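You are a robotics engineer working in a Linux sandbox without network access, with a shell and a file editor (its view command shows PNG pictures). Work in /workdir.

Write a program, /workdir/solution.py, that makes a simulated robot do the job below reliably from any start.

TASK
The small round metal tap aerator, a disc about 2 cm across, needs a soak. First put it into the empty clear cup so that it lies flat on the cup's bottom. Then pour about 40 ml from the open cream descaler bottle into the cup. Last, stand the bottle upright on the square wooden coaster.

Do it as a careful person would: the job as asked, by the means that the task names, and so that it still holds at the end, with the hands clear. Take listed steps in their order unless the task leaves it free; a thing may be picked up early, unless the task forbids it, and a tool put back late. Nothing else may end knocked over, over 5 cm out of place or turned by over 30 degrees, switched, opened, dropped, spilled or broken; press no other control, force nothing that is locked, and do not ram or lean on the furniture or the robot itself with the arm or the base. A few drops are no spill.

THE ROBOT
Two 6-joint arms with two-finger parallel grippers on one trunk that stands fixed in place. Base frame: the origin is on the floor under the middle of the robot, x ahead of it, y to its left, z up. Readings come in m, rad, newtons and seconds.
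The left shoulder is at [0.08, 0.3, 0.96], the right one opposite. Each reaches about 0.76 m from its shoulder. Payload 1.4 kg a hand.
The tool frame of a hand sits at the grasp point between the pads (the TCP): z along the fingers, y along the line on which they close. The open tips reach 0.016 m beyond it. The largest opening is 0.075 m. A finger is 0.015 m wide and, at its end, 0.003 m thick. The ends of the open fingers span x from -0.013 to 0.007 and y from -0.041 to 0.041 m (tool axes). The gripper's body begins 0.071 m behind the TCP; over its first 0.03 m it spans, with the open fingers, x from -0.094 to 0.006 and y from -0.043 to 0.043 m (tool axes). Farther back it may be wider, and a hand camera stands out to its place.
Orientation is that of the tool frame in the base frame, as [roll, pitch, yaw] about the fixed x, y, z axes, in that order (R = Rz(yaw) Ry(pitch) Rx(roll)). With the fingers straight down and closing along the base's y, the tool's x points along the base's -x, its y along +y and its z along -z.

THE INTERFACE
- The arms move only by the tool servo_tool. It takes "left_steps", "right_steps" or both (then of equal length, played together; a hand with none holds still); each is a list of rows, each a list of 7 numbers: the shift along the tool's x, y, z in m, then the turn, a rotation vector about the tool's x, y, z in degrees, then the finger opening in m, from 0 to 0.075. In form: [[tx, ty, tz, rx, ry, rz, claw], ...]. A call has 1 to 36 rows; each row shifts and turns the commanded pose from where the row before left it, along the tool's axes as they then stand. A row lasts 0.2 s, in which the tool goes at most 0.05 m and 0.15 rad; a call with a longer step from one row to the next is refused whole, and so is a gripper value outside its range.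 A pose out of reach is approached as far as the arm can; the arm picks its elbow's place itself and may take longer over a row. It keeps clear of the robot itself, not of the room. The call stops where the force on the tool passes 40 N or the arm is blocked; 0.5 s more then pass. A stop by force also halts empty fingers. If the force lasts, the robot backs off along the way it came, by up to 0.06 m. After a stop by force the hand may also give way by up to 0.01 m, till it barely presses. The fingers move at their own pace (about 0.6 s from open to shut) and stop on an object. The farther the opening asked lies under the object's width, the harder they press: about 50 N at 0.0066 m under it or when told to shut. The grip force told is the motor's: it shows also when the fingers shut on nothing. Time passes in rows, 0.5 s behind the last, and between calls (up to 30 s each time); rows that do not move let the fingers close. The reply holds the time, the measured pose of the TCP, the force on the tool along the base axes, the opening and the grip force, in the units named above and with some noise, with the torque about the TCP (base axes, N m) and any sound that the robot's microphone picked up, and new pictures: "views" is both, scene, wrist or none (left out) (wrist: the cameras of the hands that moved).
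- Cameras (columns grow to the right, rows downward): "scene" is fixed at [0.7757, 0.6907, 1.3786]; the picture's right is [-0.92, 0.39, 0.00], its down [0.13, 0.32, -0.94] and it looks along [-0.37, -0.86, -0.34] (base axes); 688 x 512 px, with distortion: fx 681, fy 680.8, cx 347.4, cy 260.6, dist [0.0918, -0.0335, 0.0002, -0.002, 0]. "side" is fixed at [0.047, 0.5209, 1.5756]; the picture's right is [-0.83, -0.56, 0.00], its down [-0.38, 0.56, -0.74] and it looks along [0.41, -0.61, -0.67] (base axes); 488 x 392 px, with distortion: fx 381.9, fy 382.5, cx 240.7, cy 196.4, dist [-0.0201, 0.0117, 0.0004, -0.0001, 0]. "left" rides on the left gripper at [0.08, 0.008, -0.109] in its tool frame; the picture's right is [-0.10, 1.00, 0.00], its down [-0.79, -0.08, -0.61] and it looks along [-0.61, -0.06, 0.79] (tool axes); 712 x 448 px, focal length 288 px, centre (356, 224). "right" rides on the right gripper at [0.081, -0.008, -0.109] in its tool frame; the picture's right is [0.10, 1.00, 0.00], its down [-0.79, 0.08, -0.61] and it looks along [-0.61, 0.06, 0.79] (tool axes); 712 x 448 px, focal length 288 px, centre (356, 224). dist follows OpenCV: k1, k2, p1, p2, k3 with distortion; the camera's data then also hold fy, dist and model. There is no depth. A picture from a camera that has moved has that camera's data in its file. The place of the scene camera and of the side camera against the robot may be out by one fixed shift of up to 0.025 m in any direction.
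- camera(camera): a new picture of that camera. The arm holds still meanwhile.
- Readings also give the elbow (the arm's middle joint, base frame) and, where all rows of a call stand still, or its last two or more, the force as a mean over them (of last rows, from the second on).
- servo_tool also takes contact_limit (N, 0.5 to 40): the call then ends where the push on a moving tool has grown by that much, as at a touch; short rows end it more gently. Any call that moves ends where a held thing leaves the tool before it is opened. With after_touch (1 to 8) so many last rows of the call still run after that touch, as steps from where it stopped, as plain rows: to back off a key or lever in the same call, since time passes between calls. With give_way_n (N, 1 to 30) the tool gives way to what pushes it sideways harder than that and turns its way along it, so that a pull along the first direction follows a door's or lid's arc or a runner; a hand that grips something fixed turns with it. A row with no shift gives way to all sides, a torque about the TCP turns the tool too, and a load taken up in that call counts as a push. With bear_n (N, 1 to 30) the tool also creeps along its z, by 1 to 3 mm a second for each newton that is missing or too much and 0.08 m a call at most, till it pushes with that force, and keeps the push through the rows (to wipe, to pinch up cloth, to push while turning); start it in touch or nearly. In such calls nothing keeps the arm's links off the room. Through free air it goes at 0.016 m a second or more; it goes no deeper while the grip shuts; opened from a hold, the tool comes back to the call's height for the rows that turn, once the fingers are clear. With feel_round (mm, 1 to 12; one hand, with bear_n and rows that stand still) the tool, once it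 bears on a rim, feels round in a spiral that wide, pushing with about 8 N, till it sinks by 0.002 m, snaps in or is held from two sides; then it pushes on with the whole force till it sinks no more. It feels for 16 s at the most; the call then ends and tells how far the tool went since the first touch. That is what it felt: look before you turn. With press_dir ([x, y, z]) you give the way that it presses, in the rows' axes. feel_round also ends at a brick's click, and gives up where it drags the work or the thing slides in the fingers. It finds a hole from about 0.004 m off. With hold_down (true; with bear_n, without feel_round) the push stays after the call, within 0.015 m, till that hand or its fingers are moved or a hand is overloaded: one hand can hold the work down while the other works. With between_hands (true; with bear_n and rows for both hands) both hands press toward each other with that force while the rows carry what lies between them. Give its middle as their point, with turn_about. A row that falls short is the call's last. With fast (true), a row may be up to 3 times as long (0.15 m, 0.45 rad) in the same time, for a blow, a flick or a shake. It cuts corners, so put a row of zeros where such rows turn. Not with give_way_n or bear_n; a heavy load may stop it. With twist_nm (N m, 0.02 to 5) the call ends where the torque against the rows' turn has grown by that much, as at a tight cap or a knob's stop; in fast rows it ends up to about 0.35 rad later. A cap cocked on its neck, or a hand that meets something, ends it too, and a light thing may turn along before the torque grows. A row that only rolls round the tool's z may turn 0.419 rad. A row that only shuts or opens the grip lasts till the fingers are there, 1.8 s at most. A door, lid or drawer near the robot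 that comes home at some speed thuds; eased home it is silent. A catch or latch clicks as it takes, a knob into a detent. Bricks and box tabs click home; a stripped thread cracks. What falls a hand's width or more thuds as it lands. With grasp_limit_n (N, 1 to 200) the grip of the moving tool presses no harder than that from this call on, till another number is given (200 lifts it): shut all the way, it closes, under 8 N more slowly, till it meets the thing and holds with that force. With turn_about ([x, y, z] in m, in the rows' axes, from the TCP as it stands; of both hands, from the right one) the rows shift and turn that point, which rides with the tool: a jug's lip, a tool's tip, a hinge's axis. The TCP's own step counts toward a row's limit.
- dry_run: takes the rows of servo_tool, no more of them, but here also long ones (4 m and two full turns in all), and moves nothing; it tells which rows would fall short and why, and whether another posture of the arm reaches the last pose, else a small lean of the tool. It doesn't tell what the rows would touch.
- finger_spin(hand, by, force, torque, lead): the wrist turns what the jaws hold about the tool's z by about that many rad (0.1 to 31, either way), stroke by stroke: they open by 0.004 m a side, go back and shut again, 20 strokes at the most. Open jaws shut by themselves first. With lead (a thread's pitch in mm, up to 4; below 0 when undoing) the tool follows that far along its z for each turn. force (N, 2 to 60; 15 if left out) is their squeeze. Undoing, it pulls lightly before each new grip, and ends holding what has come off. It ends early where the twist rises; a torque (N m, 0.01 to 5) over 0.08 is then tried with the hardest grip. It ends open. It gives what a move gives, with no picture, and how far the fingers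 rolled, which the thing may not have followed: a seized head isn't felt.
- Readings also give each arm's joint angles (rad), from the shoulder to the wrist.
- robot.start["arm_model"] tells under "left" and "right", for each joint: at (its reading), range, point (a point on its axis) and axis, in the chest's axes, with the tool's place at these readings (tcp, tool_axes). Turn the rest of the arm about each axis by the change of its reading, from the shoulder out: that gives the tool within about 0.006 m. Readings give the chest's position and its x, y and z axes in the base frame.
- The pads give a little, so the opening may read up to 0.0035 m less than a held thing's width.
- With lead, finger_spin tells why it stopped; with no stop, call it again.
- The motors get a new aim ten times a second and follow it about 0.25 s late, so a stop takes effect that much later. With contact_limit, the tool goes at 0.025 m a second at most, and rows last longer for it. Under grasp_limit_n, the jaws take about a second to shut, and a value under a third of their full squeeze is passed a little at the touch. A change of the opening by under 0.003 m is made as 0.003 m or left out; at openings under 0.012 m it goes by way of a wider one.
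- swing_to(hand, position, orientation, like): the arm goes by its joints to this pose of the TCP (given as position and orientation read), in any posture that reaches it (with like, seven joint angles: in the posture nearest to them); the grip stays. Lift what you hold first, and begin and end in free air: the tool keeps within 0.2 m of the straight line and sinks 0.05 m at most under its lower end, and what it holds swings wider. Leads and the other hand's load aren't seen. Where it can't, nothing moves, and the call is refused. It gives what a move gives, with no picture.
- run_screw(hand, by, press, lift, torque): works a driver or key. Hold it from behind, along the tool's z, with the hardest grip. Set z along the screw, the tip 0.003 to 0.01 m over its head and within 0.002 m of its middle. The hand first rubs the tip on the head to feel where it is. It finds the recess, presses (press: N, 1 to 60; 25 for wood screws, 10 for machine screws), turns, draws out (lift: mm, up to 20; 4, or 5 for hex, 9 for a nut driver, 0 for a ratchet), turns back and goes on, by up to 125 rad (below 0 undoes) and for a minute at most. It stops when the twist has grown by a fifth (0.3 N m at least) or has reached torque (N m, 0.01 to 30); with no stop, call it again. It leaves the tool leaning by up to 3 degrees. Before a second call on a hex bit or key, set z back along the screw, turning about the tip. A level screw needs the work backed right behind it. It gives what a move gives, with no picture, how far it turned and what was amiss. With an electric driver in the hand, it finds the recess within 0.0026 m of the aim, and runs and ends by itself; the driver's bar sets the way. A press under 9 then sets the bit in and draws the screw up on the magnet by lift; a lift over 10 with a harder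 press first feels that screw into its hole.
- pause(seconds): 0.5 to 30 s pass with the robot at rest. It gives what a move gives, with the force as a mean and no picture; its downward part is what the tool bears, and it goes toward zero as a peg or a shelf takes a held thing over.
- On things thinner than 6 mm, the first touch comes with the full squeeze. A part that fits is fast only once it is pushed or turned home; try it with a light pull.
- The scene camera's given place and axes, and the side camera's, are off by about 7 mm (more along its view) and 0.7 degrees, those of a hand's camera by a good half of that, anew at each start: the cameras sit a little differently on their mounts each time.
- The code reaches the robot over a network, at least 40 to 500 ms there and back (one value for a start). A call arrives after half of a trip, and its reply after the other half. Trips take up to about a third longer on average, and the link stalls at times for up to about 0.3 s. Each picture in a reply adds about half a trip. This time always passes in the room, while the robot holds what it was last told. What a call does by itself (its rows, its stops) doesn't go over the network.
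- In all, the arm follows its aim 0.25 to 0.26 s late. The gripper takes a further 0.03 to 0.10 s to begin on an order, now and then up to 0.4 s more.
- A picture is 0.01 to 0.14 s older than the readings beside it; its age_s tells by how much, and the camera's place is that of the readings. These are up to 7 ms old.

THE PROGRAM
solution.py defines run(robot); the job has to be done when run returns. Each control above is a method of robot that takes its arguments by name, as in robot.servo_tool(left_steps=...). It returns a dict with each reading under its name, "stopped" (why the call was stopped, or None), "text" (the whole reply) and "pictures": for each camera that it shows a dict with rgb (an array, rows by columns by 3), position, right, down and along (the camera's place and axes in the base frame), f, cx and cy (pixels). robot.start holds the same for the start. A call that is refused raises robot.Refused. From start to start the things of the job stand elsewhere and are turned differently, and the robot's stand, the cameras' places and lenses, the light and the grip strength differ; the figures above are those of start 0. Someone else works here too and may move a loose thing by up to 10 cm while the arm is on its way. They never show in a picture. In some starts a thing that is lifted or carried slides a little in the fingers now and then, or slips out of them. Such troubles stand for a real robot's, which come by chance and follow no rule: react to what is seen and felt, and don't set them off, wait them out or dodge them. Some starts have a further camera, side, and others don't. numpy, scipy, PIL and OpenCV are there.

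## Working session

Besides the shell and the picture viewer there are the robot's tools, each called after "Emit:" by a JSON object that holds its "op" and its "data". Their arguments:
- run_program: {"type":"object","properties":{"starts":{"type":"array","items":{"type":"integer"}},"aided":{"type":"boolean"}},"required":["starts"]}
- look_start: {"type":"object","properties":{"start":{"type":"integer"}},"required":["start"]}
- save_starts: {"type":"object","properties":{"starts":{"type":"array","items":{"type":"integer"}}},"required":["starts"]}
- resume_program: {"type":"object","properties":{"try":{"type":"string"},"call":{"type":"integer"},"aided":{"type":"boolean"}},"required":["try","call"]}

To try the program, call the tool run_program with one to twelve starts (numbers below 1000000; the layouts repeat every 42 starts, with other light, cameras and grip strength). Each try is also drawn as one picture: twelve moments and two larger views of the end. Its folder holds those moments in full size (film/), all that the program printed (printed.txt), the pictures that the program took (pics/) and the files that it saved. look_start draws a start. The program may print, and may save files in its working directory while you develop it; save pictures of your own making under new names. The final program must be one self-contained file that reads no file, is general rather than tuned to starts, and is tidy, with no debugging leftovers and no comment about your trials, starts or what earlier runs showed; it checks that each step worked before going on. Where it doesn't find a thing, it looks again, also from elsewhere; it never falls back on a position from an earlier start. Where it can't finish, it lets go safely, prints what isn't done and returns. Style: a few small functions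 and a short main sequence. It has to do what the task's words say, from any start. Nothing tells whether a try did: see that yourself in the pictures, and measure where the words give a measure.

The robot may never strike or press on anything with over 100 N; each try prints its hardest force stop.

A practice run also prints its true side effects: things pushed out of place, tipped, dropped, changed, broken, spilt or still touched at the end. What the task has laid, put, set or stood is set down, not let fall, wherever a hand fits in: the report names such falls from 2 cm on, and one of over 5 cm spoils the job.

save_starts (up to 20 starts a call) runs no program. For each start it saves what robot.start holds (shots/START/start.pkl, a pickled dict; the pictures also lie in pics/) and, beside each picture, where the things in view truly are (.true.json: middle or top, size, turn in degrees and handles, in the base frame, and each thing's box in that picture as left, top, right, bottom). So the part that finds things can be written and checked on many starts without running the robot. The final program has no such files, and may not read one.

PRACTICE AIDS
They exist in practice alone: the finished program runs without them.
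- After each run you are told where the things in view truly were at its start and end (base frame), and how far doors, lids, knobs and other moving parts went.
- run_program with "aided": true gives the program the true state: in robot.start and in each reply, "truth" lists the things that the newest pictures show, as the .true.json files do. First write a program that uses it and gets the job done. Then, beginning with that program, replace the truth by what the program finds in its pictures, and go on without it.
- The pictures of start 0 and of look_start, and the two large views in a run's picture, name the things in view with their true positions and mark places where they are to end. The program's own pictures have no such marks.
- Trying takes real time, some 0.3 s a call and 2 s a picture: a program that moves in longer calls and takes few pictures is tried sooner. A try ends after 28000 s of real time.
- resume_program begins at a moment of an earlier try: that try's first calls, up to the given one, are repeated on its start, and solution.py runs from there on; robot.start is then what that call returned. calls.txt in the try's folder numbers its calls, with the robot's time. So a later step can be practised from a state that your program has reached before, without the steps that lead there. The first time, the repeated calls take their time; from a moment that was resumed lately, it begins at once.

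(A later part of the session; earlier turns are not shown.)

Emit:
{"op": "run_program", "data": {"starts": [46,23,26,27,29,30,31,49,51,52,53,62], "aided": true}}

```text
start 46: the program ran to its end; ended at 290 s after 180 calls; force stops 0; side effects: none; picture: runs/051_start46/film.png
truly, at the start (base frame, m): tap aerator middle [0.66, 0.209, 0.906], turned 84.0 degrees; dosing cup middle [0.464, 0.113, 0.93], turned 163.0 degrees; descaler bottle middle [0.736, -0.042, 0.965], turned -152.0 degrees; split wooden coaster middle [0.475, -0.072, 0.906], turned 142.0 degrees; paint pad middle [0.48, 0.316, 0.927], turned -90.0 degrees; dish soap bottle flip lid middle [0.184, -0.532, 0.776], turned to -0.0 degrees (shut 0.0, open 150.0); soap bar middle [0.169, -0.536, 0.973], turned 179.0 degrees; pressure sprayer middle [0.58, -0.305, 1.006], turned -90.0 degrees; soap bar middle [0.166, -0.536, 1.0], turned -177.0 degrees; soap bar middle [0.168, -0.606, 0.973], turned 177.0 degrees; dish soap bottle middle [0.184, -0.533, 0.666], turned 179.0 degrees; soap bar middle [0.167, -0.606, 1.0], turned 179.0 degrees; touch-up paint tray middle [0.48, 0.61, 0.91], turned -90.0 degrees; sprayer thumb trigger middle [0.58, -0.366, 1.105], slid to -0.0 (shut 0.0, open 0.003); sprayer vent key middle [0.626, -0.304, 1.056], slid to -0.0 (shut 0.0, open 0.003); toothpaste tube middle [0.046, -0.527, 1.03], turned -179.0 degrees
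truly, at the end (base frame, m): dosing cup middle [0.464, 0.113, 0.93], turned 163.0 degrees; descaler bottle middle [0.467, -0.083, 0.977], turned -153.0 degrees; split wooden coaster middle [0.475, -0.072, 0.906], turned 142.0 degrees; soap bar middle [0.166, -0.536, 1.0], turned -177.0 degrees; sprayer pump handle middle [0.58, -0.304, 1.141], slid to -0.0 (shut 0.0, open 0.09); sprayer thumb trigger middle [0.58, -0.366, 1.105], slid to -0.0 (shut 0.0, open 0.003); paint pad middle [0.48, 0.316, 0.927], turned -90.0 degrees; soap bar middle [0.169, -0.536, 0.973], turned 179.0 degrees; pressure sprayer middle [0.58, -0.305, 1.006], turned -90.0 degrees; soap bar middle [0.167, -0.606, 1.0], turned 179.0 degrees; toothpaste tube middle [0.046, -0.527, 1.03], turned -179.0 degrees; sprayer vent key middle [0.626, -0.304, 1.056], slid to -0.0 (shut 0.0, open 0.003); soap bar middle [0.168, -0.606, 0.973], turned 177.0 degrees; toothpaste tube middle [0.04, -0.573, 1.03], turned -176.0 degrees; soap bar middle [0.169, -0.676, 1.0], turned -177.0 degrees; toothpaste tube middle [0.046, -0.619, 1.03], turned 177.0 degrees
truly, parts that move: dish soap bottle flip lid turns from 0 (shut) to 150 (open) degrees: -0 at the start, -0 to -0 on the way, -0 at the end; sprayer thumb trigger slides from 0 (shut) to 3 (open) mm: -0 at the start, -0 to -0 on the way, -0 at the end; sprayer vent key slides from 0 (shut) to 3 (open) mm: -0 at the start, -0 to -0 on the way, -0 at the end; sprayer pump handle slides from 0 (shut) to 90 (open) mm: -0 at the start, -0 to -0 on the way, -0 at the end; lantern switch turns from 0 (shut) to 40 (open) degrees: 0 at the start, 0 to 0 on the way, 0 at the end; lantern battery bay spring contact slides from 0 (shut) to 4 (open) mm: -0 at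 the start, -0 to -0 on the way, -0 at the end; glue gun switch turns from 0 (shut) to 40 (open) degrees: -0 at the start, -0 to -0 on the way, -0 at the end; glue gun trigger slides from 0 (shut) to 14 (open) mm: -0 at the start, -0 to -0 on the way, -0 at the end
The cup holds about 43 ml.

start 23: the program ran to its end; ended at 1173 s after 529 calls; force stops 4, the hardest at 40 N; side effects: none; picture: runs/051_start23/film.png
truly, at the start (base frame, m): tap aerator middle [0.609, 0.055, 0.906], turned -128.0 degrees; dosing cup middle [0.522, 0.072, 0.93], turned 32.0 degrees; descaler bottle middle [0.688, -0.118, 0.965], turned 173.0 degrees; split wooden coaster middle [0.559, -0.112, 0.906], turned 121.0 degrees; paint pad middle [0.48, 0.285, 0.927], turned -90.0 degrees; dish soap bottle flip lid middle [0.184, -0.532, 0.776], turned to -0.0 degrees (shut 0.0, open 150.0); soap bar middle [0.169, -0.536, 0.973], turned 179.0 degrees; pressure sprayer middle [0.58, -0.336, 1.006], turned -90.0 degrees; soap bar middle [0.166, -0.536, 1.0], turned -177.0 degrees; dish soap bottle flip lid middle [0.185, -0.586, 0.776], turned to -0.0 degrees (shut 0.0, open 150.0); soap bar middle [0.168, -0.606, 0.973], turned 177.0 degrees; dish soap bottle middle [0.184, -0.533, 0.666], turned 179.0 degrees; soap bar middle [0.167, -0.606, 1.0], turned 179.0 degrees; sprayer thumb trigger middle [0.58, -0.397, 1.105], slid to -0.0 (shut 0.0, open 0.003); sprayer vent key middle [0.626, -0.335, 1.056], slid to -0.0 (shut 0.0, open 0.003); toothpaste tube middle [0.046, -0.527, 1.03], turned -179.0 degrees
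truly, at the end (base frame, m): dosing cup middle [0.51, 0.086, 0.93], turned 27.0 degrees; descaler bottle middle [0.565, -0.109, 0.977], turned 170.0 degrees; split wooden coaster middle [0.559, -0.112, 0.906], turned 121.0 degrees; paint pad middle [0.48, 0.285, 0.927], turned -90.0 degrees; sprayer pump handle middle [0.584, -0.332, 1.141], slid to -0.0 (shut 0.0, open 0.09); soap bar middle [0.166, -0.536, 1.0], turned -177.0 degrees; sprayer thumb trigger middle [0.577, -0.394, 1.105], slid to -0.0 (shut 0.0, open 0.003); soap bar middle [0.169, -0.536, 0.973], turned 179.0 degrees; pressure sprayer middle [0.584, -0.333, 1.006], turned -97.0 degrees; soap bar middle [0.167, -0.606, 1.0], turned 179.0 degrees; sprayer vent key middle [0.63, -0.337, 1.056], slid to -0.0 (shut 0.0, open 0.003); toothpaste tube middle [0.046, -0.527, 1.03], turned -179.0 degrees; soap bar middle [0.168, -0.606, 0.973], turned 177.0 degrees; toothpaste tube middle [0.04, -0.573, 1.03], turned -176.0 degrees; soap bar middle [0.169, -0.676, 1.0], turned -177.0 degrees; toothpaste tube middle [0.046, -0.619, 1.03], turned 177.0 degrees
truly, parts that move: dish soap bottle flip lid turns from 0 (shut) to 150 (open) degrees: -0 at the start, -0 to -0 on the way, -0 at the end; dish soap bottle flip lid turns from 0 (shut) to 150 (open) degrees: -0 at the start, -0 to -0 on the way, -0 at the end; sprayer thumb trigger slides from 0 (shut) to 3 (open) mm: -0 at the start, -0 to -0 on the way, -0 at the end; sprayer vent key slides from 0 (shut) to 3 (open) mm: -0 at the start, -0 to -0 on the way, -0 at the end; sprayer pump handle slides from 0 (shut) to 90 (open) mm: -0 at the start, -0 to -0 on the way, -0 at the end; right tool drawer slides from 0 (shut) to 336 (open) mm: 0 at the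 start, 0 to 0 on the way, 0 at the end; lantern switch turns from 0 (shut) to 40 (open) degrees: 0 at the start, 0 to 0 on the way, 0 at the end; lantern battery bay spring contact slides from 0 (shut) to 4 (open) mm: -0 at the start, -0 to -0 on the way, -0 at the end
Taking a fresh look, since the left hand was held up: stopped in row 3 (left hand): the force on the tool passed its limit at 40 N (the readings are from after the stop); the commanded pose is now the measured one
Taking a fresh look, since the left hand was held up: stopped in row 5 (left hand): the force on the tool passed its limit at 40 N (the readings are from after the stop); the commanded pose is now the measured one
Taking a fresh look, since the left hand was held up: stopped in row 2 (left hand): the force on the tool passed its limit at 40 N (the readings are from after the stop); the commanded pose is now the measured one
Taking a fresh look, since the left hand was held up: stopped in row 1 (left hand): the force on the tool passed its limit at 40 N (the readings are from after the stop); the commanded pose is now the measured one
Taking a fresh look, since the aerator is not seen in the cup
Taking a fresh look, since the aerator is not to be seen
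Taking a fresh look, since the aerator is not to be seen
Taking a fresh look, since the aerator is not to be seen
The cup holds about 45 ml.

start 26: the program ran to its end; ended at 283 s after 164 calls; force stops 0; side effects: none; picture: runs/051_start26/film.png
truly, at the start (base frame, m): tap aerator middle [0.632, 0.181, 0.906], turned 96.0 degrees; dosing cup middle [0.505, 0.037, 0.93], turned 124.0 degrees; descaler bottle middle [0.723, -0.044, 0.965], turned 48.0 degrees; split wooden coaster middle [0.501, -0.09, 0.906], turned 18.0 degrees; paint pad middle [0.48, 0.27, 0.927], turned -90.0 degrees; touch-up paint tray middle [0.53, 0.46, 0.91], turned -90.0 degrees; pressure sprayer middle [0.58, -0.351, 1.006], turned -90.0 degrees; right tool drawer middle [0.636, -0.23, 0.761], slid to 0.0 (shut 0.0, open 0.336); sprayer vent key middle [0.626, -0.35, 1.056], slid to -0.0 (shut 0.0, open 0.003); left tool drawer middle [0.636, 0.43, 0.761], slid to 0.0 (shut 0.0, open 0.336); sprayer pump handle middle [0.58, -0.35, 1.141], slid to -0.0 (shut 0.0, open 0.09); soap bar middle [0.219, -0.686, 0.973], turned 179.0 degrees; trimmer battery middle [0.58, 0.6, 0.932], turned -90.0 degrees; soap bar middle [0.216, -0.686, 1.0], turned -177.0 degrees; glue gun switch middle [0.722, 0.362, 0.935], turned to -0.0 degrees (shut 0.0, open 40.0); glue gun middle [0.769, 0.35, 0.915], turned -90.0 degrees
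truly, at the end (base frame, m): dosing cup middle [0.502, 0.035, 0.93], turned 125.0 degrees; descaler bottle middle [0.502, -0.083, 0.977], turned 57.0 degrees; split wooden coaster middle [0.501, -0.09, 0.906], turned 18.0 degrees; sprayer pump handle middle [0.58, -0.35, 1.141], slid to -0.0 (shut 0.0, open 0.09); sprayer thumb trigger middle [0.58, -0.412, 1.105], slid to -0.0 (shut 0.0, open 0.003); paint pad middle [0.48, 0.27, 0.927], turned -90.0 degrees; pressure sprayer middle [0.58, -0.351, 1.006], turned -90.0 degrees; sprayer vent key middle [0.626, -0.35, 1.056], slid to -0.0 (shut 0.0, open 0.003); touch-up paint tray middle [0.53, 0.46, 0.91], turned -90.0 degrees; soap bar middle [0.216, -0.686, 1.0], turned -177.0 degrees; soap bar middle [0.219, -0.686, 0.973], turned 179.0 degrees; toothpaste tube middle [0.096, -0.677, 1.03], turned -179.0 degrees; trimmer battery middle [0.58, 0.6, 0.932], turned -90.0 degrees
truly, parts that move: right tool drawer slides from 0 (shut) to 336 (open) mm: 0 at the start, 0 to 0 on the way, 0 at the end; sprayer vent key slides from 0 (shut) to 3 (open) mm: -0 at the start, -0 to -0 on the way, -0 at the end; left tool drawer slides from 0 (shut) to 336 (open) mm: 0 at the start, 0 to 0 on the way, 0 at the end; sprayer pump handle slides from 0 (shut) to 90 (open) mm: -0 at the start, -0 to -0 on the way, -0 at the end; glue gun switch turns from 0 (shut) to 40 (open) degrees: -0 at the start, -0 to -0 on the way, -0 at the end; sprayer thumb trigger slides from 0 (shut) to 3 (open) mm: -0 at the start, -0 to -0 on the way, -0 at the end; glue gun trigger slides from 0 (shut) to 14 (open) mm: -0 at the start, -0 to -0 on the way, -0 at the end; lantern switch turns from 0 (shut) to 40 (open) degrees: 0 at the start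, 0 to 0 on the way, 0 at the end
The cup holds about 46 ml.

start 27: the program ran to its end; ended at 622 s after 419 calls; force stops 0; side effects: none; picture: runs/051_start27/film.png
truly, at the start (base frame, m): tap aerator middle [0.585, 0.209, 0.906], turned -93.0 degrees; dosing cup middle [0.581, 0.111, 0.93], turned -42.0 degrees; descaler bottle middle [0.568, -0.057, 0.965], turned -165.0 degrees; split wooden coaster middle [0.511, -0.15, 0.906], turned 0.0 degrees; paint pad middle [0.471, 0.27, 0.927], turned -90.0 degrees; touch-up paint tray middle [0.53, 0.46, 0.91], turned -90.0 degrees; pressure sprayer middle [0.571, -0.351, 1.006], turned -90.0 degrees; right tool drawer middle [0.636, -0.23, 0.761], slid to 0.0 (shut 0.0, open 0.336); sprayer vent key middle [0.617, -0.35, 1.056], slid to -0.0 (shut 0.0, open 0.003); sprayer pump handle middle [0.571, -0.35, 1.141], slid to -0.0 (shut 0.0, open 0.09); left tool drawer middle [0.636, 0.43, 0.761], slid to 0.0 (shut 0.0, open 0.336); soap bar middle [0.219, -0.686, 0.973], turned 179.0 degrees; trimmer battery middle [0.58, 0.6, 0.932], turned -90.0 degrees; soap bar middle [0.216, -0.686, 1.0], turned -177.0 degrees; glue gun switch middle [0.722, 0.362, 0.935], turned to -0.0 degrees (shut 0.0, open 40.0); glue gun middle [0.769, 0.35, 0.915], turned -90.0 degrees
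truly, at the end (base frame, m): dosing cup middle [0.585, 0.108, 0.93], turned -42.0 degrees; descaler bottle middle [0.518, -0.162, 0.977], turned 168.0 degrees; split wooden coaster middle [0.511, -0.15, 0.906], turned 0.0 degrees; sprayer pump handle middle [0.571, -0.35, 1.141], slid to -0.0 (shut 0.0, open 0.09); paint pad middle [0.471, 0.27, 0.927], turned -90.0 degrees; sprayer thumb trigger middle [0.571, -0.412, 1.105], slid to -0.0 (shut 0.0, open 0.003); pressure sprayer middle [0.571, -0.351, 1.006], turned -90.0 degrees; sprayer vent key middle [0.617, -0.35, 1.056], slid to -0.0 (shut 0.0, open 0.003); touch-up paint tray middle [0.53, 0.46, 0.91], turned -90.0 degrees; soap bar middle [0.216, -0.686, 1.0], turned -177.0 degrees; soap bar middle [0.219, -0.686, 0.973], turned 179.0 degrees; toothpaste tube middle [0.096, -0.677, 1.03], turned -179.0 degrees; trimmer battery middle [0.58, 0.6, 0.932], turned -90.0 degrees
truly, parts that move: right tool drawer slides from 0 (shut) to 336 (open) mm: 0 at the start, 0 to 0 on the way, 0 at the end; sprayer vent key slides from 0 (shut) to 3 (open) mm: -0 at the start, -0 to -0 on the way, -0 at the end; sprayer pump handle slides from 0 (shut) to 90 (open) mm: -0 at the start, -0 to -0 on the way, -0 at the end; left tool drawer slides from 0 (shut) to 336 (open) mm: 0 at the start, 0 to 0 on the way, 0 at the end; glue gun switch turns from 0 (shut) to 40 (open) degrees: -0 at the start, -0 to -0 on the way, -0 at the end; sprayer thumb trigger slides from 0 (shut) to 3 (open) mm: -0 at the start, -0 to -0 on the way, -0 at the end; glue gun trigger slides from 0 (shut) to 14 (open) mm: -0 at the start, -0 to -0 on the way, -0 at the end; lantern switch turns from 0 (shut) to 40 (open) degrees: 0 at the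 start, 0 to 0 on the way, 0 at the end
Taking a fresh look, since too little has come out of the bottle
Taking a fresh look, since too little has come out of the bottle
The cup holds about 42 ml.

start 29: the program ran to its end; ended at 409 s after 247 calls; force stops 0; side effects: none; picture: runs/051_start29/film.png
truly, at the start (base frame, m): tap aerator middle [0.435, -0.159, 0.906], turned -23.0 degrees; dosing cup middle [0.627, -0.088, 0.93], turned 61.0 degrees; descaler bottle middle [0.693, -0.318, 0.965], turned 118.0 degrees; split wooden coaster middle [0.572, -0.341, 0.906], turned 39.0 degrees; touch-up paint tray middle [0.48, 0.41, 0.91], turned -90.0 degrees; right tool drawer middle [0.586, -0.28, 0.761], slid to 0.0 (shut 0.0, open 0.336); left tool drawer middle [0.586, 0.38, 0.761], slid to 0.0 (shut 0.0, open 0.336); paint pad middle [0.48, 0.035, 0.927], turned -90.0 degrees; trimmer battery middle [0.53, 0.55, 0.932], turned -90.0 degrees; glue gun switch middle [0.672, 0.312, 0.935], turned to -0.0 degrees (shut 0.0, open 40.0); glue gun middle [0.719, 0.3, 0.915], turned -90.0 degrees; pressure sprayer middle [0.58, -0.586, 1.006], turned -90.0 degrees; glue gun trigger middle [0.722, 0.317, 0.915], slid to -0.0 (shut 0.0, open 0.014); trimmer battery middle [0.53, 0.67, 0.932], turned -90.0 degrees
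truly, at the end (base frame, m): dosing cup middle [0.623, -0.082, 0.93], turned 60.0 degrees; descaler bottle middle [0.578, -0.332, 0.977], turned 150.0 degrees; split wooden coaster middle [0.572, -0.341, 0.906], turned 39.0 degrees; touch-up paint tray middle [0.48, 0.41, 0.91], turned -90.0 degrees; sprayer pump handle middle [0.58, -0.585, 1.141], slid to -0.0 (shut 0.0, open 0.09); trimmer battery middle [0.53, 0.55, 0.932], turned -90.0 degrees; pressure sprayer middle [0.58, -0.586, 1.006], turned -90.0 degrees; paint pad middle [0.48, 0.035, 0.927], turned -90.0 degrees; sprayer vent key middle [0.626, -0.585, 1.056], slid to -0.0 (shut 0.0, open 0.003); glue gun switch middle [0.672, 0.312, 0.935], turned to -0.0 degrees (shut 0.0, open 40.0)
truly, parts that move: right tool drawer slides from 0 (shut) to 336 (open) mm: 0 at the start, 0 to 0 on the way, 0 at the end; left tool drawer slides from 0 (shut) to 336 (open) mm: 0 at the start, 0 to 0 on the way, 0 at the end; glue gun switch turns from 0 (shut) to 40 (open) degrees: -0 at the start, -0 to -0 on the way, -0 at the end; glue gun trigger slides from 0 (shut) to 14 (open) mm: -0 at the start, -0 to -0 on the way, -0 at the end; sprayer pump handle slides from 0 (shut) to 90 (open) mm: -0 at the start, -0 to -0 on the way, -0 at the end; sprayer vent key slides from 0 (shut) to 3 (open) mm: -0 at the start, -0 to -0 on the way, -0 at the end; lantern switch turns from 0 (shut) to 40 (open) degrees: 0 at the start, 0 to 0 on the way, 0 at the end; lantern battery bay spring contact slides from 0 (shut) to 4 (open) mm: -0 at the start, -0 to -0 on the way, -0 at the end
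The cup holds about 39 ml.

start 30: the program ran to its end; ended at 855 s after 417 calls; force stops 0; side effects: dose cup was pushed out of place; picture: runs/051_start30/film.png
truly, at the start (base frame, m): tap aerator middle [0.501, 0.124, 0.906], turned 158.0 degrees; dosing cup middle [0.628, -0.038, 0.93], turned -13.0 degrees; descaler bottle middle [0.608, -0.153, 0.965], turned 55.0 degrees; split wooden coaster middle [0.456, -0.345, 0.906], turned -88.0 degrees; paint pad middle [0.48, 0.194, 0.927], turned -90.0 degrees; touch-up paint tray middle [0.48, 0.46, 0.91], turned -90.0 degrees; right tool drawer middle [0.586, -0.23, 0.761], slid to 0.0 (shut 0.0, open 0.336); pressure sprayer middle [0.58, -0.427, 1.006], turned -90.0 degrees; left tool drawer middle [0.586, 0.43, 0.761], slid to 0.0 (shut 0.0, open 0.336); trimmer battery middle [0.53, 0.6, 0.932], turned -90.0 degrees; sprayer vent key middle [0.626, -0.426, 1.056], slid to -0.0 (shut 0.0, open 0.003); sprayer pump handle middle [0.58, -0.426, 1.141], slid to -0.0 (shut 0.0, open 0.09); glue gun middle [0.719, 0.35, 0.915], turned -90.0 degrees; dish soap bottle flip lid middle [0.184, -0.682, 0.776], turned to -0.0 degrees (shut 0.0, open 150.0); soap bar middle [0.169, -0.686, 0.973], turned 179.0 degrees; glue gun trigger middle [0.722, 0.367, 0.915], slid to -0.0 (shut 0.0, open 0.014)
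truly, at the end (base frame, m): tap aerator middle [0.501, 0.124, 0.906], turned 158.0 degrees; dosing cup middle [0.463, 0.027, 0.93], turned -11.0 degrees; descaler bottle middle [0.608, -0.153, 0.965], turned 55.0 degrees; split wooden coaster middle [0.456, -0.345, 0.906], turned -88.0 degrees; sprayer pump handle middle [0.58, -0.426, 1.141], slid to -0.0 (shut 0.0, open 0.09); paint pad middle [0.48, 0.194, 0.927], turned -90.0 degrees; sprayer thumb trigger middle [0.58, -0.488, 1.105], slid to -0.0 (shut 0.0, open 0.003); touch-up paint tray middle [0.48, 0.46, 0.91], turned -90.0 degrees; pressure sprayer middle [0.58, -0.427, 1.006], turned -90.0 degrees; sprayer vent key middle [0.626, -0.426, 1.056], slid to -0.0 (shut 0.0, open 0.003); soap bar middle [0.166, -0.686, 1.0], turned -177.0 degrees; trimmer battery middle [0.53, 0.6, 0.932], turned -90.0 degrees; soap bar middle [0.169, -0.686, 0.973], turned 179.0 degrees
truly, parts that move: right tool drawer slides from 0 (shut) to 336 (open) mm: 0 at the start, 0 to 0 on the way, 0 at the end; left tool drawer slides from 0 (shut) to 336 (open) mm: 0 at the start, 0 to 0 on the way, 0 at the end; sprayer vent key slides from 0 (shut) to 3 (open) mm: -0 at the start, -0 to -0 on the way, -0 at the end; sprayer pump handle slides from 0 (shut) to 90 (open) mm: -0 at the start, -0 to -0 on the way, -0 at the end; dish soap bottle flip lid turns from 0 (shut) to 150 (open) degrees: -0 at the start, -0 to -0 on the way, -0 at the end; glue gun trigger slides from 0 (shut) to 14 (open) mm: -0 at the start, -0 to -0 on the way, -0 at the end; glue gun switch turns from 0 (shut) to 40 (open) degrees: -0 at the start, -0 to -0 on the way, -0 at the end; sprayer thumb trigger slides from 0 (shut) to 3 (open) mm: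 -0 at the start, -0 to -0 on the way, -0 at the end
Taking a fresh look, since the aerator is not where it was
Taking a fresh look, since the aerator is not where it was
Taking a fresh look, since the aerator is not where it was
Taking a fresh look, since the aerator is not where it was
Taking a fresh look, since the aerator is not where it was
Taking a fresh look, since the aerator is not where it was
Taking a fresh look, since the aerator is not where it was
Taking a fresh look, since the aerator is not where it was
Taking a fresh look, since the aerator is not where it was
Taking a fresh look, since the aerator is not where it was
Not done: put aerator in cup, pour descaler, stand bottle on coaster

start 31: the program ran to its end; ended at 721 s after 350 calls; force stops 0; side effects: none; picture: runs/051_start31/film.png
truly, at the start (base frame, m): tap aerator middle [0.708, 0.179, 0.906], turned 103.0 degrees; dosing cup middle [0.666, 0.05, 0.93], turned 35.0 degrees; descaler bottle middle [0.751, -0.103, 0.965], turned -177.0 degrees; split wooden coaster middle [0.587, -0.169, 0.906], turned -4.0 degrees; touch-up paint tray middle [0.48, 0.46, 0.91], turned -90.0 degrees; paint pad middle [0.552, 0.27, 0.927], turned -90.0 degrees; right tool drawer middle [0.586, -0.23, 0.761], slid to 0.0 (shut 0.0, open 0.336); left tool drawer middle [0.586, 0.43, 0.761], slid to 0.0 (shut 0.0, open 0.336); pressure sprayer middle [0.652, -0.351, 1.006], turned -90.0 degrees; glue gun switch middle [0.672, 0.362, 0.935], turned to -0.0 degrees (shut 0.0, open 40.0); trimmer battery middle [0.53, 0.6, 0.932], turned -90.0 degrees; glue gun middle [0.719, 0.35, 0.915], turned -90.0 degrees; soap bar middle [0.169, -0.686, 0.973], turned 179.0 degrees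; sprayer thumb trigger middle [0.652, -0.412, 1.105], slid to -0.0 (shut 0.0, open 0.003); glue gun trigger middle [0.722, 0.367, 0.915], slid to -0.0 (shut 0.0, open 0.014); soap bar middle [0.166, -0.686, 1.0], turned -177.0 degrees
truly, at the end (base frame, m): dosing cup middle [0.651, 0.05, 0.93], turned 32.0 degrees; descaler bottle middle [0.591, -0.164, 0.977], turned -167.0 degrees; split wooden coaster middle [0.587, -0.169, 0.906], turned -4.0 degrees; touch-up paint tray middle [0.48, 0.46, 0.91], turned -90.0 degrees; paint pad middle [0.551, 0.272, 0.927], turned -91.0 degrees; sprayer pump handle middle [0.652, -0.35, 1.141], slid to -0.0 (shut 0.0, open 0.09); sprayer thumb trigger middle [0.652, -0.412, 1.105], slid to -0.0 (shut 0.0, open 0.003); pressure sprayer middle [0.652, -0.351, 1.006], turned -90.0 degrees; soap bar middle [0.166, -0.686, 1.0], turned -177.0 degrees; sprayer vent key middle [0.698, -0.35, 1.056], slid to -0.0 (shut 0.0, open 0.003); soap bar middle [0.169, -0.686, 0.973], turned 179.0 degrees; trimmer battery middle [0.53, 0.6, 0.932], turned -90.0 degrees; glue gun switch middle [0.672, 0.362, 0.935], turned to -0.0 degrees (shut 0.0, open 40.0); toothpaste tube middle [0.046, -0.677, 1.03], turned -179.0 degrees
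truly, parts that move: right tool drawer slides from 0 (shut) to 336 (open) mm: 0 at the start, 0 to 0 on the way, 0 at the end; left tool drawer slides from 0 (shut) to 336 (open) mm: 0 at the start, 0 to 0 on the way, 0 at the end; glue gun switch turns from 0 (shut) to 40 (open) degrees: -0 at the start, -0 to -0 on the way, -0 at the end; sprayer thumb trigger slides from 0 (shut) to 3 (open) mm: -0 at the start, -0 to -0 on the way, -0 at the end; glue gun trigger slides from 0 (shut) to 14 (open) mm: -0 at the start, -0 to -0 on the way, -0 at the end; sprayer vent key slides from 0 (shut) to 3 (open) mm: -0 at the start, -0 to -0 on the way, -0 at the end; sprayer pump handle slides from 0 (shut) to 90 (open) mm: -0 at the start, -0 to -0 on the way, -0 at the end; lantern switch turns from 0 (shut) to 40 (open) degrees: 0 at the start, 0 to 0 on the way, 0 at the end
The cup holds about 43 ml.
Taking a fresh look, since the coaster has been moved

start 49: the program ran to its end; ended at 285 s after 185 calls; force stops 0; side effects: none; picture: runs/051_start49/film.png
truly, at the start (base frame, m): tap aerator middle [0.546, 0.07, 0.906], turned 76.0 degrees; dosing cup middle [0.508, -0.061, 0.93], turned 118.0 degrees; descaler bottle middle [0.605, -0.028, 0.965], turned -133.0 degrees; split wooden coaster middle [0.585, -0.169, 0.906], turned -83.0 degrees; paint pad middle [0.481, 0.27, 0.927], turned -90.0 degrees; touch-up paint tray middle [0.53, 0.46, 0.91], turned -90.0 degrees; pressure sprayer middle [0.581, -0.351, 1.006], turned -90.0 degrees; right tool drawer middle [0.636, -0.23, 0.761], slid to 0.0 (shut 0.0, open 0.336); sprayer vent key middle [0.627, -0.35, 1.056], slid to -0.0 (shut 0.0, open 0.003); sprayer thumb trigger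 middle [0.581, -0.412, 1.105], slid to -0.0 (shut 0.0, open 0.003); left tool drawer middle [0.636, 0.43, 0.761], slid to 0.0 (shut 0.0, open 0.336); sprayer pump handle middle [0.581, -0.35, 1.141], slid to -0.0 (shut 0.0, open 0.09); dish soap bottle flip lid middle [0.234, -0.682, 0.776], turned to -0.0 degrees (shut 0.0, open 150.0); soap bar middle [0.219, -0.686, 0.973], turned 179.0 degrees; trimmer battery middle [0.58, 0.6, 0.932], turned -90.0 degrees; soap bar middle [0.216, -0.686, 1.0], turned -177.0 degrees
truly, at the end (base frame, m): dosing cup middle [0.503, -0.058, 0.93], turned 119.0 degrees; descaler bottle middle [0.599, -0.17, 0.977], turned -108.0 degrees; split wooden coaster middle [0.585, -0.169, 0.906], turned -83.0 degrees; sprayer pump handle middle [0.581, -0.35, 1.141], slid to -0.0 (shut 0.0, open 0.09); paint pad middle [0.481, 0.27, 0.927], turned -90.0 degrees; sprayer thumb trigger middle [0.581, -0.412, 1.105], slid to -0.0 (shut 0.0, open 0.003); pressure sprayer middle [0.581, -0.351, 1.006], turned -90.0 degrees; sprayer vent key middle [0.627, -0.35, 1.056], slid to -0.0 (shut 0.0, open 0.003); touch-up paint tray middle [0.53, 0.46, 0.91], turned -90.0 degrees; soap bar middle [0.216, -0.686, 1.0], turned -177.0 degrees; soap bar middle [0.219, -0.686, 0.973], turned 179.0 degrees; trimmer battery middle [0.58, 0.6, 0.932], turned -90.0 degrees
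truly, parts that move: right tool drawer slides from 0 (shut) to 336 (open) mm: 0 at the start, 0 to 0 on the way, 0 at the end; sprayer vent key slides from 0 (shut) to 3 (open) mm: -0 at the start, -0 to -0 on the way, -0 at the end; sprayer thumb trigger slides from 0 (shut) to 3 (open) mm: -0 at the start, -0 to -0 on the way, -0 at the end; left tool drawer slides from 0 (shut) to 336 (open) mm: 0 at the start, 0 to 0 on the way, 0 at the end; sprayer pump handle slides from 0 (shut) to 90 (open) mm: -0 at the start, -0 to -0 on the way, -0 at the end; dish soap bottle flip lid turns from 0 (shut) to 150 (open) degrees: -0 at the start, -0 to -0 on the way, -0 at the end; lantern switch turns from 0 (shut) to 40 (open) degrees: 0 at the start, 0 to 0 on the way, 0 at the end; glue gun switch turns from 0 (shut) to 40 (open) degrees: -0 at the start, -0 to -0 on the way, -0 at the end
The cup holds about 48 ml.

start 51: the program ran to its end; ended at 617 s after 340 calls; force stops 0; side effects: none; picture: runs/051_start51/film.png
truly, at the start (base frame, m): tap aerator middle [0.568, 0.106, 0.906], turned -177.0 degrees; dosing cup middle [0.711, 0.003, 0.93], turned 17.0 degrees; descaler bottle middle [0.773, -0.154, 0.965], turned -12.0 degrees; split wooden coaster middle [0.55, -0.128, 0.906], turned -86.0 degrees; paint pad middle [0.58, 0.238, 0.927], turned -90.0 degrees; touch-up paint tray middle [0.58, 0.46, 0.91], turned -90.0 degrees; pressure sprayer middle [0.68, -0.383, 1.006], turned -90.0 degrees; right tool drawer middle [0.686, -0.23, 0.761], slid to 0.0 (shut 0.0, open 0.336); left tool drawer middle [0.686, 0.43, 0.761], slid to 0.0 (shut 0.0, open 0.336); sprayer vent key middle [0.726, -0.382, 1.056], slid to -0.0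 (shut 0.0, open 0.003); trimmer battery middle [0.63, 0.6, 0.932], turned -90.0 degrees; sprayer thumb trigger middle [0.68, -0.444, 1.105], slid to -0.0 (shut 0.0, open 0.003); sprayer pump handle middle [0.68, -0.382, 1.141], slid to -0.0 (shut 0.0, open 0.09); glue gun middle [0.819, 0.35, 0.915], turned -90.0 degrees; dish soap bottle flip lid middle [0.284, -0.682, 0.776], turned to -0.0 degrees (shut 0.0, open 150.0); soap bar middle [0.269, -0.686, 0.973], turned 179.0 degrees
truly, at the end (base frame, m): dosing cup middle [0.664, 0.097, 0.93], turned 20.0 degrees; descaler bottle middle [0.542, -0.137, 0.977], turned -15.0 degrees; split wooden coaster middle [0.55, -0.128, 0.906], turned -86.0 degrees; paint pad middle [0.58, 0.238, 0.927], turned -90.0 degrees; soap bar middle [0.266, -0.686, 1.0], turned -177.0 degrees; sprayer pump handle middle [0.68, -0.382, 1.141], slid to -0.0 (shut 0.0, open 0.09); touch-up paint tray middle [0.58, 0.46, 0.91], turned -90.0 degrees; soap bar middle [0.269, -0.686, 0.973], turned 179.0 degrees; toothpaste tube middle [0.146, -0.677, 1.03], turned -179.0 degrees; sprayer thumb trigger middle [0.68, -0.444, 1.105], slid to -0.0 (shut 0.0, open 0.003); pressure sprayer middle [0.68, -0.383, 1.006], turned -90.0 degrees; shampoo bottle flip lid middle [0.032, -0.677, 1.166], turned to -0.0 degrees (shut 0.0, open 150.0); sprayer vent key middle [0.726, -0.382, 1.056], slid to -0.0 (shut 0.0, open 0.003); toothpaste tube middle [0.14, -0.723, 1.03], turned -176.0 degrees; shampoo bottle middle [0.032, -0.678, 1.061], turned -175.0 degrees; soap bar middle [0.267, -0.756, 1.0], turned 179.0 degrees
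truly, parts that move: right tool drawer slides from 0 (shut) to 336 (open) mm: 0 at the start, 0 to 0 on the way, 0 at the end; left tool drawer slides from 0 (shut) to 336 (open) mm: 0 at the start, 0 to 0 on the way, 0 at the end; sprayer vent key slides from 0 (shut) to 3 (open) mm: -0 at the start, -0 to -0 on the way, -0 at the end; sprayer thumb trigger slides from 0 (shut) to 3 (open) mm: -0 at the start, -0 to -0 on the way, -0 at the end; sprayer pump handle slides from 0 (shut) to 90 (open) mm: -0 at the start, -0 to -0 on the way, -0 at the end; dish soap bottle flip lid turns from 0 (shut) to 150 (open) degrees: -0 at the start, -0 to -0 on the way, -0 at the end; shampoo bottle flip lid turns from 0 (shut) to 150 (open) degrees: -0 at the start, -0 to -0 on the way, -0 at the end; glue gun switch turns from 0 (shut) to 40 (open) degrees: -0 at the start, -0 to -0 on the way, -0 at the end
Taking a fresh look, since the cup is not where it was
The cup holds about 49 ml.

start 52: the program ran to its end; ended at 1199 s after 568 calls; force stops 0; side effects: dose cup was pushed out of place; picture: runs/051_start52/film.png
truly, at the start (base frame, m): tap aerator middle [0.542, 0.067, 0.906], turned 163.0 degrees; dosing cup middle [0.603, -0.024, 0.93], turned 119.0 degrees; descaler bottle middle [0.738, 0.03, 0.965], turned 163.0 degrees; split wooden coaster middle [0.681, -0.152, 0.906], turned 86.0 degrees; paint pad middle [0.58, 0.226, 0.927], turned -90.0 degrees; touch-up paint tray middle [0.58, 0.46, 0.91], turned -90.0 degrees; pressure sprayer middle [0.68, -0.395, 1.006], turned -90.0 degrees; right tool drawer middle [0.686, -0.23, 0.761], slid to 0.0 (shut 0.0, open 0.336); left tool drawer middle [0.686, 0.43, 0.761],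 slid to 0.0 (shut 0.0, open 0.336); sprayer vent key middle [0.726, -0.394, 1.056], slid to -0.0 (shut 0.0, open 0.003); glue gun switch middle [0.772, 0.362, 0.935], turned to -0.0 degrees (shut 0.0, open 40.0); trimmer battery middle [0.63, 0.6, 0.932], turned -90.0 degrees; sprayer thumb trigger middle [0.68, -0.456, 1.105], slid to -0.0 (shut 0.0, open 0.003); sprayer pump handle middle [0.68, -0.394, 1.141], slid to -0.0 (shut 0.0, open 0.09); glue gun middle [0.819, 0.35, 0.915], turned -90.0 degrees; soap bar middle [0.269, -0.686, 0.973], turned 179.0 degrees
truly, at the end (base frame, m): tap aerator middle [0.523, -0.143, 0.914], turned 117.0 degrees; dosing cup middle [0.511, -0.148, 0.93], turned 133.0 degrees; descaler bottle middle [0.738, 0.03, 0.965], turned 163.0 degrees; split wooden coaster middle [0.681, -0.152, 0.906], turned 86.0 degrees; paint pad middle [0.58, 0.226, 0.927], turned -90.0 degrees; sprayer pump handle middle [0.68, -0.394, 1.141], slid to -0.0 (shut 0.0, open 0.09); soap bar middle [0.266, -0.686, 1.0], turned -177.0 degrees; touch-up paint tray middle [0.58, 0.46, 0.91], turned -90.0 degrees; soap bar middle [0.269, -0.686, 0.973], turned 179.0 degrees; toothpaste tube middle [0.146, -0.677, 1.03], turned -179.0 degrees; sprayer thumb trigger middle [0.68, -0.456, 1.105], slid to -0.0 (shut 0.0, open 0.003); pressure sprayer middle [0.68, -0.395, 1.006], turned -90.0 degrees; sprayer vent key middle [0.726, -0.394, 1.056], slid to -0.0 (shut 0.0, open 0.003); toothpaste tube middle [0.14, -0.723, 1.03], turned -176.0 degrees; shampoo bottle middle [0.032, -0.678, 1.061], turned -175.0 degrees
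truly, parts that move: right tool drawer slides from 0 (shut) to 336 (open) mm: 0 at the start, 0 to 0 on the way, 0 at the end; left tool drawer slides from 0 (shut) to 336 (open) mm: 0 at the start, 0 to 0 on the way, 0 at the end; sprayer vent key slides from 0 (shut) to 3 (open) mm: -0 at the start, -0 to -0 on the way, -0 at the end; glue gun switch turns from 0 (shut) to 40 (open) degrees: -0 at the start, -0 to -0 on the way, -0 at the end; sprayer thumb trigger slides from 0 (shut) to 3 (open) mm: -0 at the start, -0 to -0 on the way, -0 at the end; sprayer pump handle slides from 0 (shut) to 90 (open) mm: -0 at the start, -0 to -0 on the way, -0 at the end; lantern switch turns from 0 (shut) to 40 (open) degrees: 0 at the start, 0 to 0 on the way, 0 at the end; shampoo bottle flip lid turns from 0 (shut) to 150 (open) degrees: -0 at the start, -0 to -0 on the way, -0 at the end
Taking a fresh look, since the aerator will not lie flat
Taking a fresh look, since the cup is not where it was
Taking a fresh look, since the cup is not where it was
Taking a fresh look, since the cup is not where it was
Taking a fresh look, since the cup is not where it was
Taking a fresh look, since the cup is not where it was
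Taking a fresh look, since the cup is not where it was
Taking a fresh look, since the cup is not where it was
Taking a fresh look, since the cup is not where it was
Taking a fresh look, since the cup is not where it was
Not done: put aerator in cup, pour descaler, stand bottle on coaster

start 53: the program ran to its end; ended at 272 s after 196 calls; force stops 0; side effects: none; picture: runs/051_start53/film.png
truly, at the start (base frame, m): tap aerator middle [0.506, 0.165, 0.906], turned 114.0 degrees; dosing cup middle [0.452, -0.021, 0.93], turned -8.0 degrees; descaler bottle middle [0.614, -0.074, 0.965], turned 135.0 degrees; split wooden coaster middle [0.418, -0.132, 0.906], turned 122.0 degrees; paint pad middle [0.38, 0.258, 0.927], turned -90.0 degrees; soap bar middle [0.066, -0.636, 1.0], turned -177.0 degrees; soap bar middle [0.069, -0.636, 0.973], turned 179.0 degrees; touch-up paint tray middle [0.38, 0.51, 0.91], turned -90.0 degrees; sprayer thumb trigger middle [0.48, -0.424, 1.105], slid to -0.0 (shut 0.0, open 0.003); pressure sprayer middle [0.48, -0.363, 1.006], turned -90.0 degrees; sprayer pump handle middle [0.48, -0.362, 1.141], slid to -0.0 (shut 0.0, open 0.09); soap bar middle [0.067, -0.706, 1.0], turned 179.0 degrees; soap bar middle [0.068, -0.706, 0.973], turned 177.0 degrees; sprayer vent key middle [0.526, -0.362, 1.056], slid to -0.0 (shut 0.0, open 0.003); glue gun middle [0.619, 0.4, 0.915], turned -90.0 degrees; glue gun trigger middle [0.622, 0.417, 0.915], slid to -0.0 (shut 0.0, open 0.014)
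truly, at the end (base frame, m): dosing cup middle [0.46, -0.024, 0.93], turned -3.0 degrees; descaler bottle middle [0.423, -0.136, 0.977], turned 130.0 degrees; split wooden coaster middle [0.418, -0.132, 0.906], turned 122.0 degrees; sprayer pump handle middle [0.48, -0.362, 1.141], slid to -0.0 (shut 0.0, open 0.09); sprayer thumb trigger middle [0.48, -0.424, 1.105], slid to -0.0 (shut 0.0, open 0.003); pressure sprayer middle [0.48, -0.363, 1.006], turned -90.0 degrees; paint pad middle [0.38, 0.258, 0.927], turned -90.0 degrees; sprayer vent key middle [0.526, -0.362, 1.056], slid to -0.0 (shut 0.0, open 0.003); touch-up paint tray middle [0.38, 0.51, 0.91], turned -90.0 degrees; glue gun middle [0.619, 0.4, 0.915], turned -90.0 degrees; glue gun trigger middle [0.622, 0.417, 0.915], slid to -0.0 (shut 0.0, open 0.014); soap bar middle [0.066, -0.636, 1.0], turned -177.0 degrees; trimmer battery middle [0.43, 0.65, 0.932], turned -90.0 degrees; soap bar middle [0.069, -0.636, 0.973], turned 179.0 degrees
truly, parts that move: sprayer thumb trigger slides from 0 (shut) to 3 (open) mm: -0 at the start, -0 to -0 on the way, -0 at the end; sprayer pump handle slides from 0 (shut) to 90 (open) mm: -0 at the start, -0 to -0 on the way, -0 at the end; sprayer vent key slides from 0 (shut) to 3 (open) mm: -0 at the start, -0 to -0 on the way, -0 at the end; glue gun trigger slides from 0 (shut) to 14 (open) mm: -0 at the start, -0 to -0 on the way, -0 at the end; dish soap bottle flip lid turns from 0 (shut) to 150 (open) degrees: -0 at the start, -0 to -0 on the way, -0 at the end; right tool drawer slides from 0 (shut) to 336 (open) mm: 0 at the start, 0 to 0 on the way, 0 at the end; lantern battery bay spring contact slides from 0 (shut) to 4 (open) mm: -0 at the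 start, -0 to -0 on the way, -0 at the end; glue gun switch turns from 0 (shut) to 40 (open) degrees: -0 at the start, -0 to -0 on the way, -0 at the end
The cup holds about 44 ml.

start 62: the program ran to its end; ended at 538 s after 282 calls; force stops 0; side effects: none; picture: runs/051_start62/film.png
truly, at the start (base frame, m): tap aerator middle [0.651, 0.101, 0.906], turned 86.0 degrees; dosing cup middle [0.649, 0.174, 0.93], turned 122.0 degrees; descaler bottle middle [0.571, 0.083, 0.965], turned 23.0 degrees; split wooden coaster middle [0.63, -0.111, 0.906], turned 176.0 degrees; paint pad middle [0.523, 0.32, 0.927], turned -90.0 degrees; pressure sprayer middle [0.623, -0.301, 1.006], turned -90.0 degrees; touch-up paint tray middle [0.58, 0.51, 0.91], turned -90.0 degrees; sprayer vent key middle [0.669, -0.3, 1.056], slid to -0.0 (shut 0.0, open 0.003); sprayer thumb trigger middle [0.623, -0.362, 1.105], slid to -0.0 (shut 0.0, open 0.003); right tool drawer middle [0.686, -0.18, 0.761], slid to 0.0 (shut 0.0, open 0.336); sprayer pump handle middle [0.623, -0.3, 1.141], slid to -0.0 (shut 0.0, open 0.09); left tool drawer middle [0.686, 0.48, 0.761], slid to 0.0 (shut 0.0, open 0.336); soap bar middle [0.269, -0.636, 0.973], turned 179.0 degrees; soap bar middle [0.266, -0.636, 1.0], turned -177.0 degrees; glue gun middle [0.819, 0.4, 0.915], turned -90.0 degrees; dish soap bottle middle [0.284, -0.633, 0.666], turned 179.0 degrees
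truly, at the end (base frame, m): dosing cup middle [0.652, 0.183, 0.93], turned 125.0 degrees; descaler bottle middle [0.631, -0.102, 0.977], turned 10.0 degrees; split wooden coaster middle [0.63, -0.111, 0.906], turned 176.0 degrees; paint pad middle [0.523, 0.32, 0.927], turned -90.0 degrees; sprayer pump handle middle [0.623, -0.3, 1.141], slid to -0.0 (shut 0.0, open 0.09); sprayer thumb trigger middle [0.623, -0.362, 1.105], slid to -0.0 (shut 0.0, open 0.003); soap bar middle [0.266, -0.636, 1.0], turned -177.0 degrees; soap bar middle [0.269, -0.636, 0.973], turned 179.0 degrees; toothpaste tube middle [0.146, -0.627, 1.03], turned -179.0 degrees; pressure sprayer middle [0.623, -0.301, 1.006], turned -90.0 degrees; sprayer vent key middle [0.669, -0.3, 1.056], slid to -0.0 (shut 0.0, open 0.003); toothpaste tube middle [0.14, -0.673, 1.03], turned -176.0 degrees; soap bar middle [0.267, -0.706, 1.0], turned 179.0 degrees; shampoo bottle middle [0.032, -0.628, 1.061], turned -175.0 degrees; soap bar middle [0.268, -0.706, 0.973], turned 177.0 degrees; touch-up paint tray middle [0.58, 0.51, 0.91], turned -90.0 degrees
truly, parts that move: sprayer vent key slides from 0 (shut) to 3 (open) mm: -0 at the start, -0 to -0 on the way, -0 at the end; sprayer thumb trigger slides from 0 (shut) to 3 (open) mm: -0 at the start, -0 to -0 on the way, -0 at the end; right tool drawer slides from 0 (shut) to 336 (open) mm: 0 at the start, 0 to 0 on the way, 0 at the end; sprayer pump handle slides from 0 (shut) to 90 (open) mm: -0 at the start, -0 to -0 on the way, -0 at the end; left tool drawer slides from 0 (shut) to 336 (open) mm: 0 at the start, 0 to 0 on the way, 0 at the end; lantern switch turns from 0 (shut) to 40 (open) degrees: 0 at the start, 0 to 0 on the way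, 0 at the end; glue gun trigger slides from 0 (shut) to 14 (open) mm: -0 at the start, -0 to -0 on the way, -0 at the end; glue gun switch turns from 0 (shut) to 40 (open) degrees: -0 at the start, -0 to -0 on the way, -0 at the end
The cup holds about 43 ml.
```

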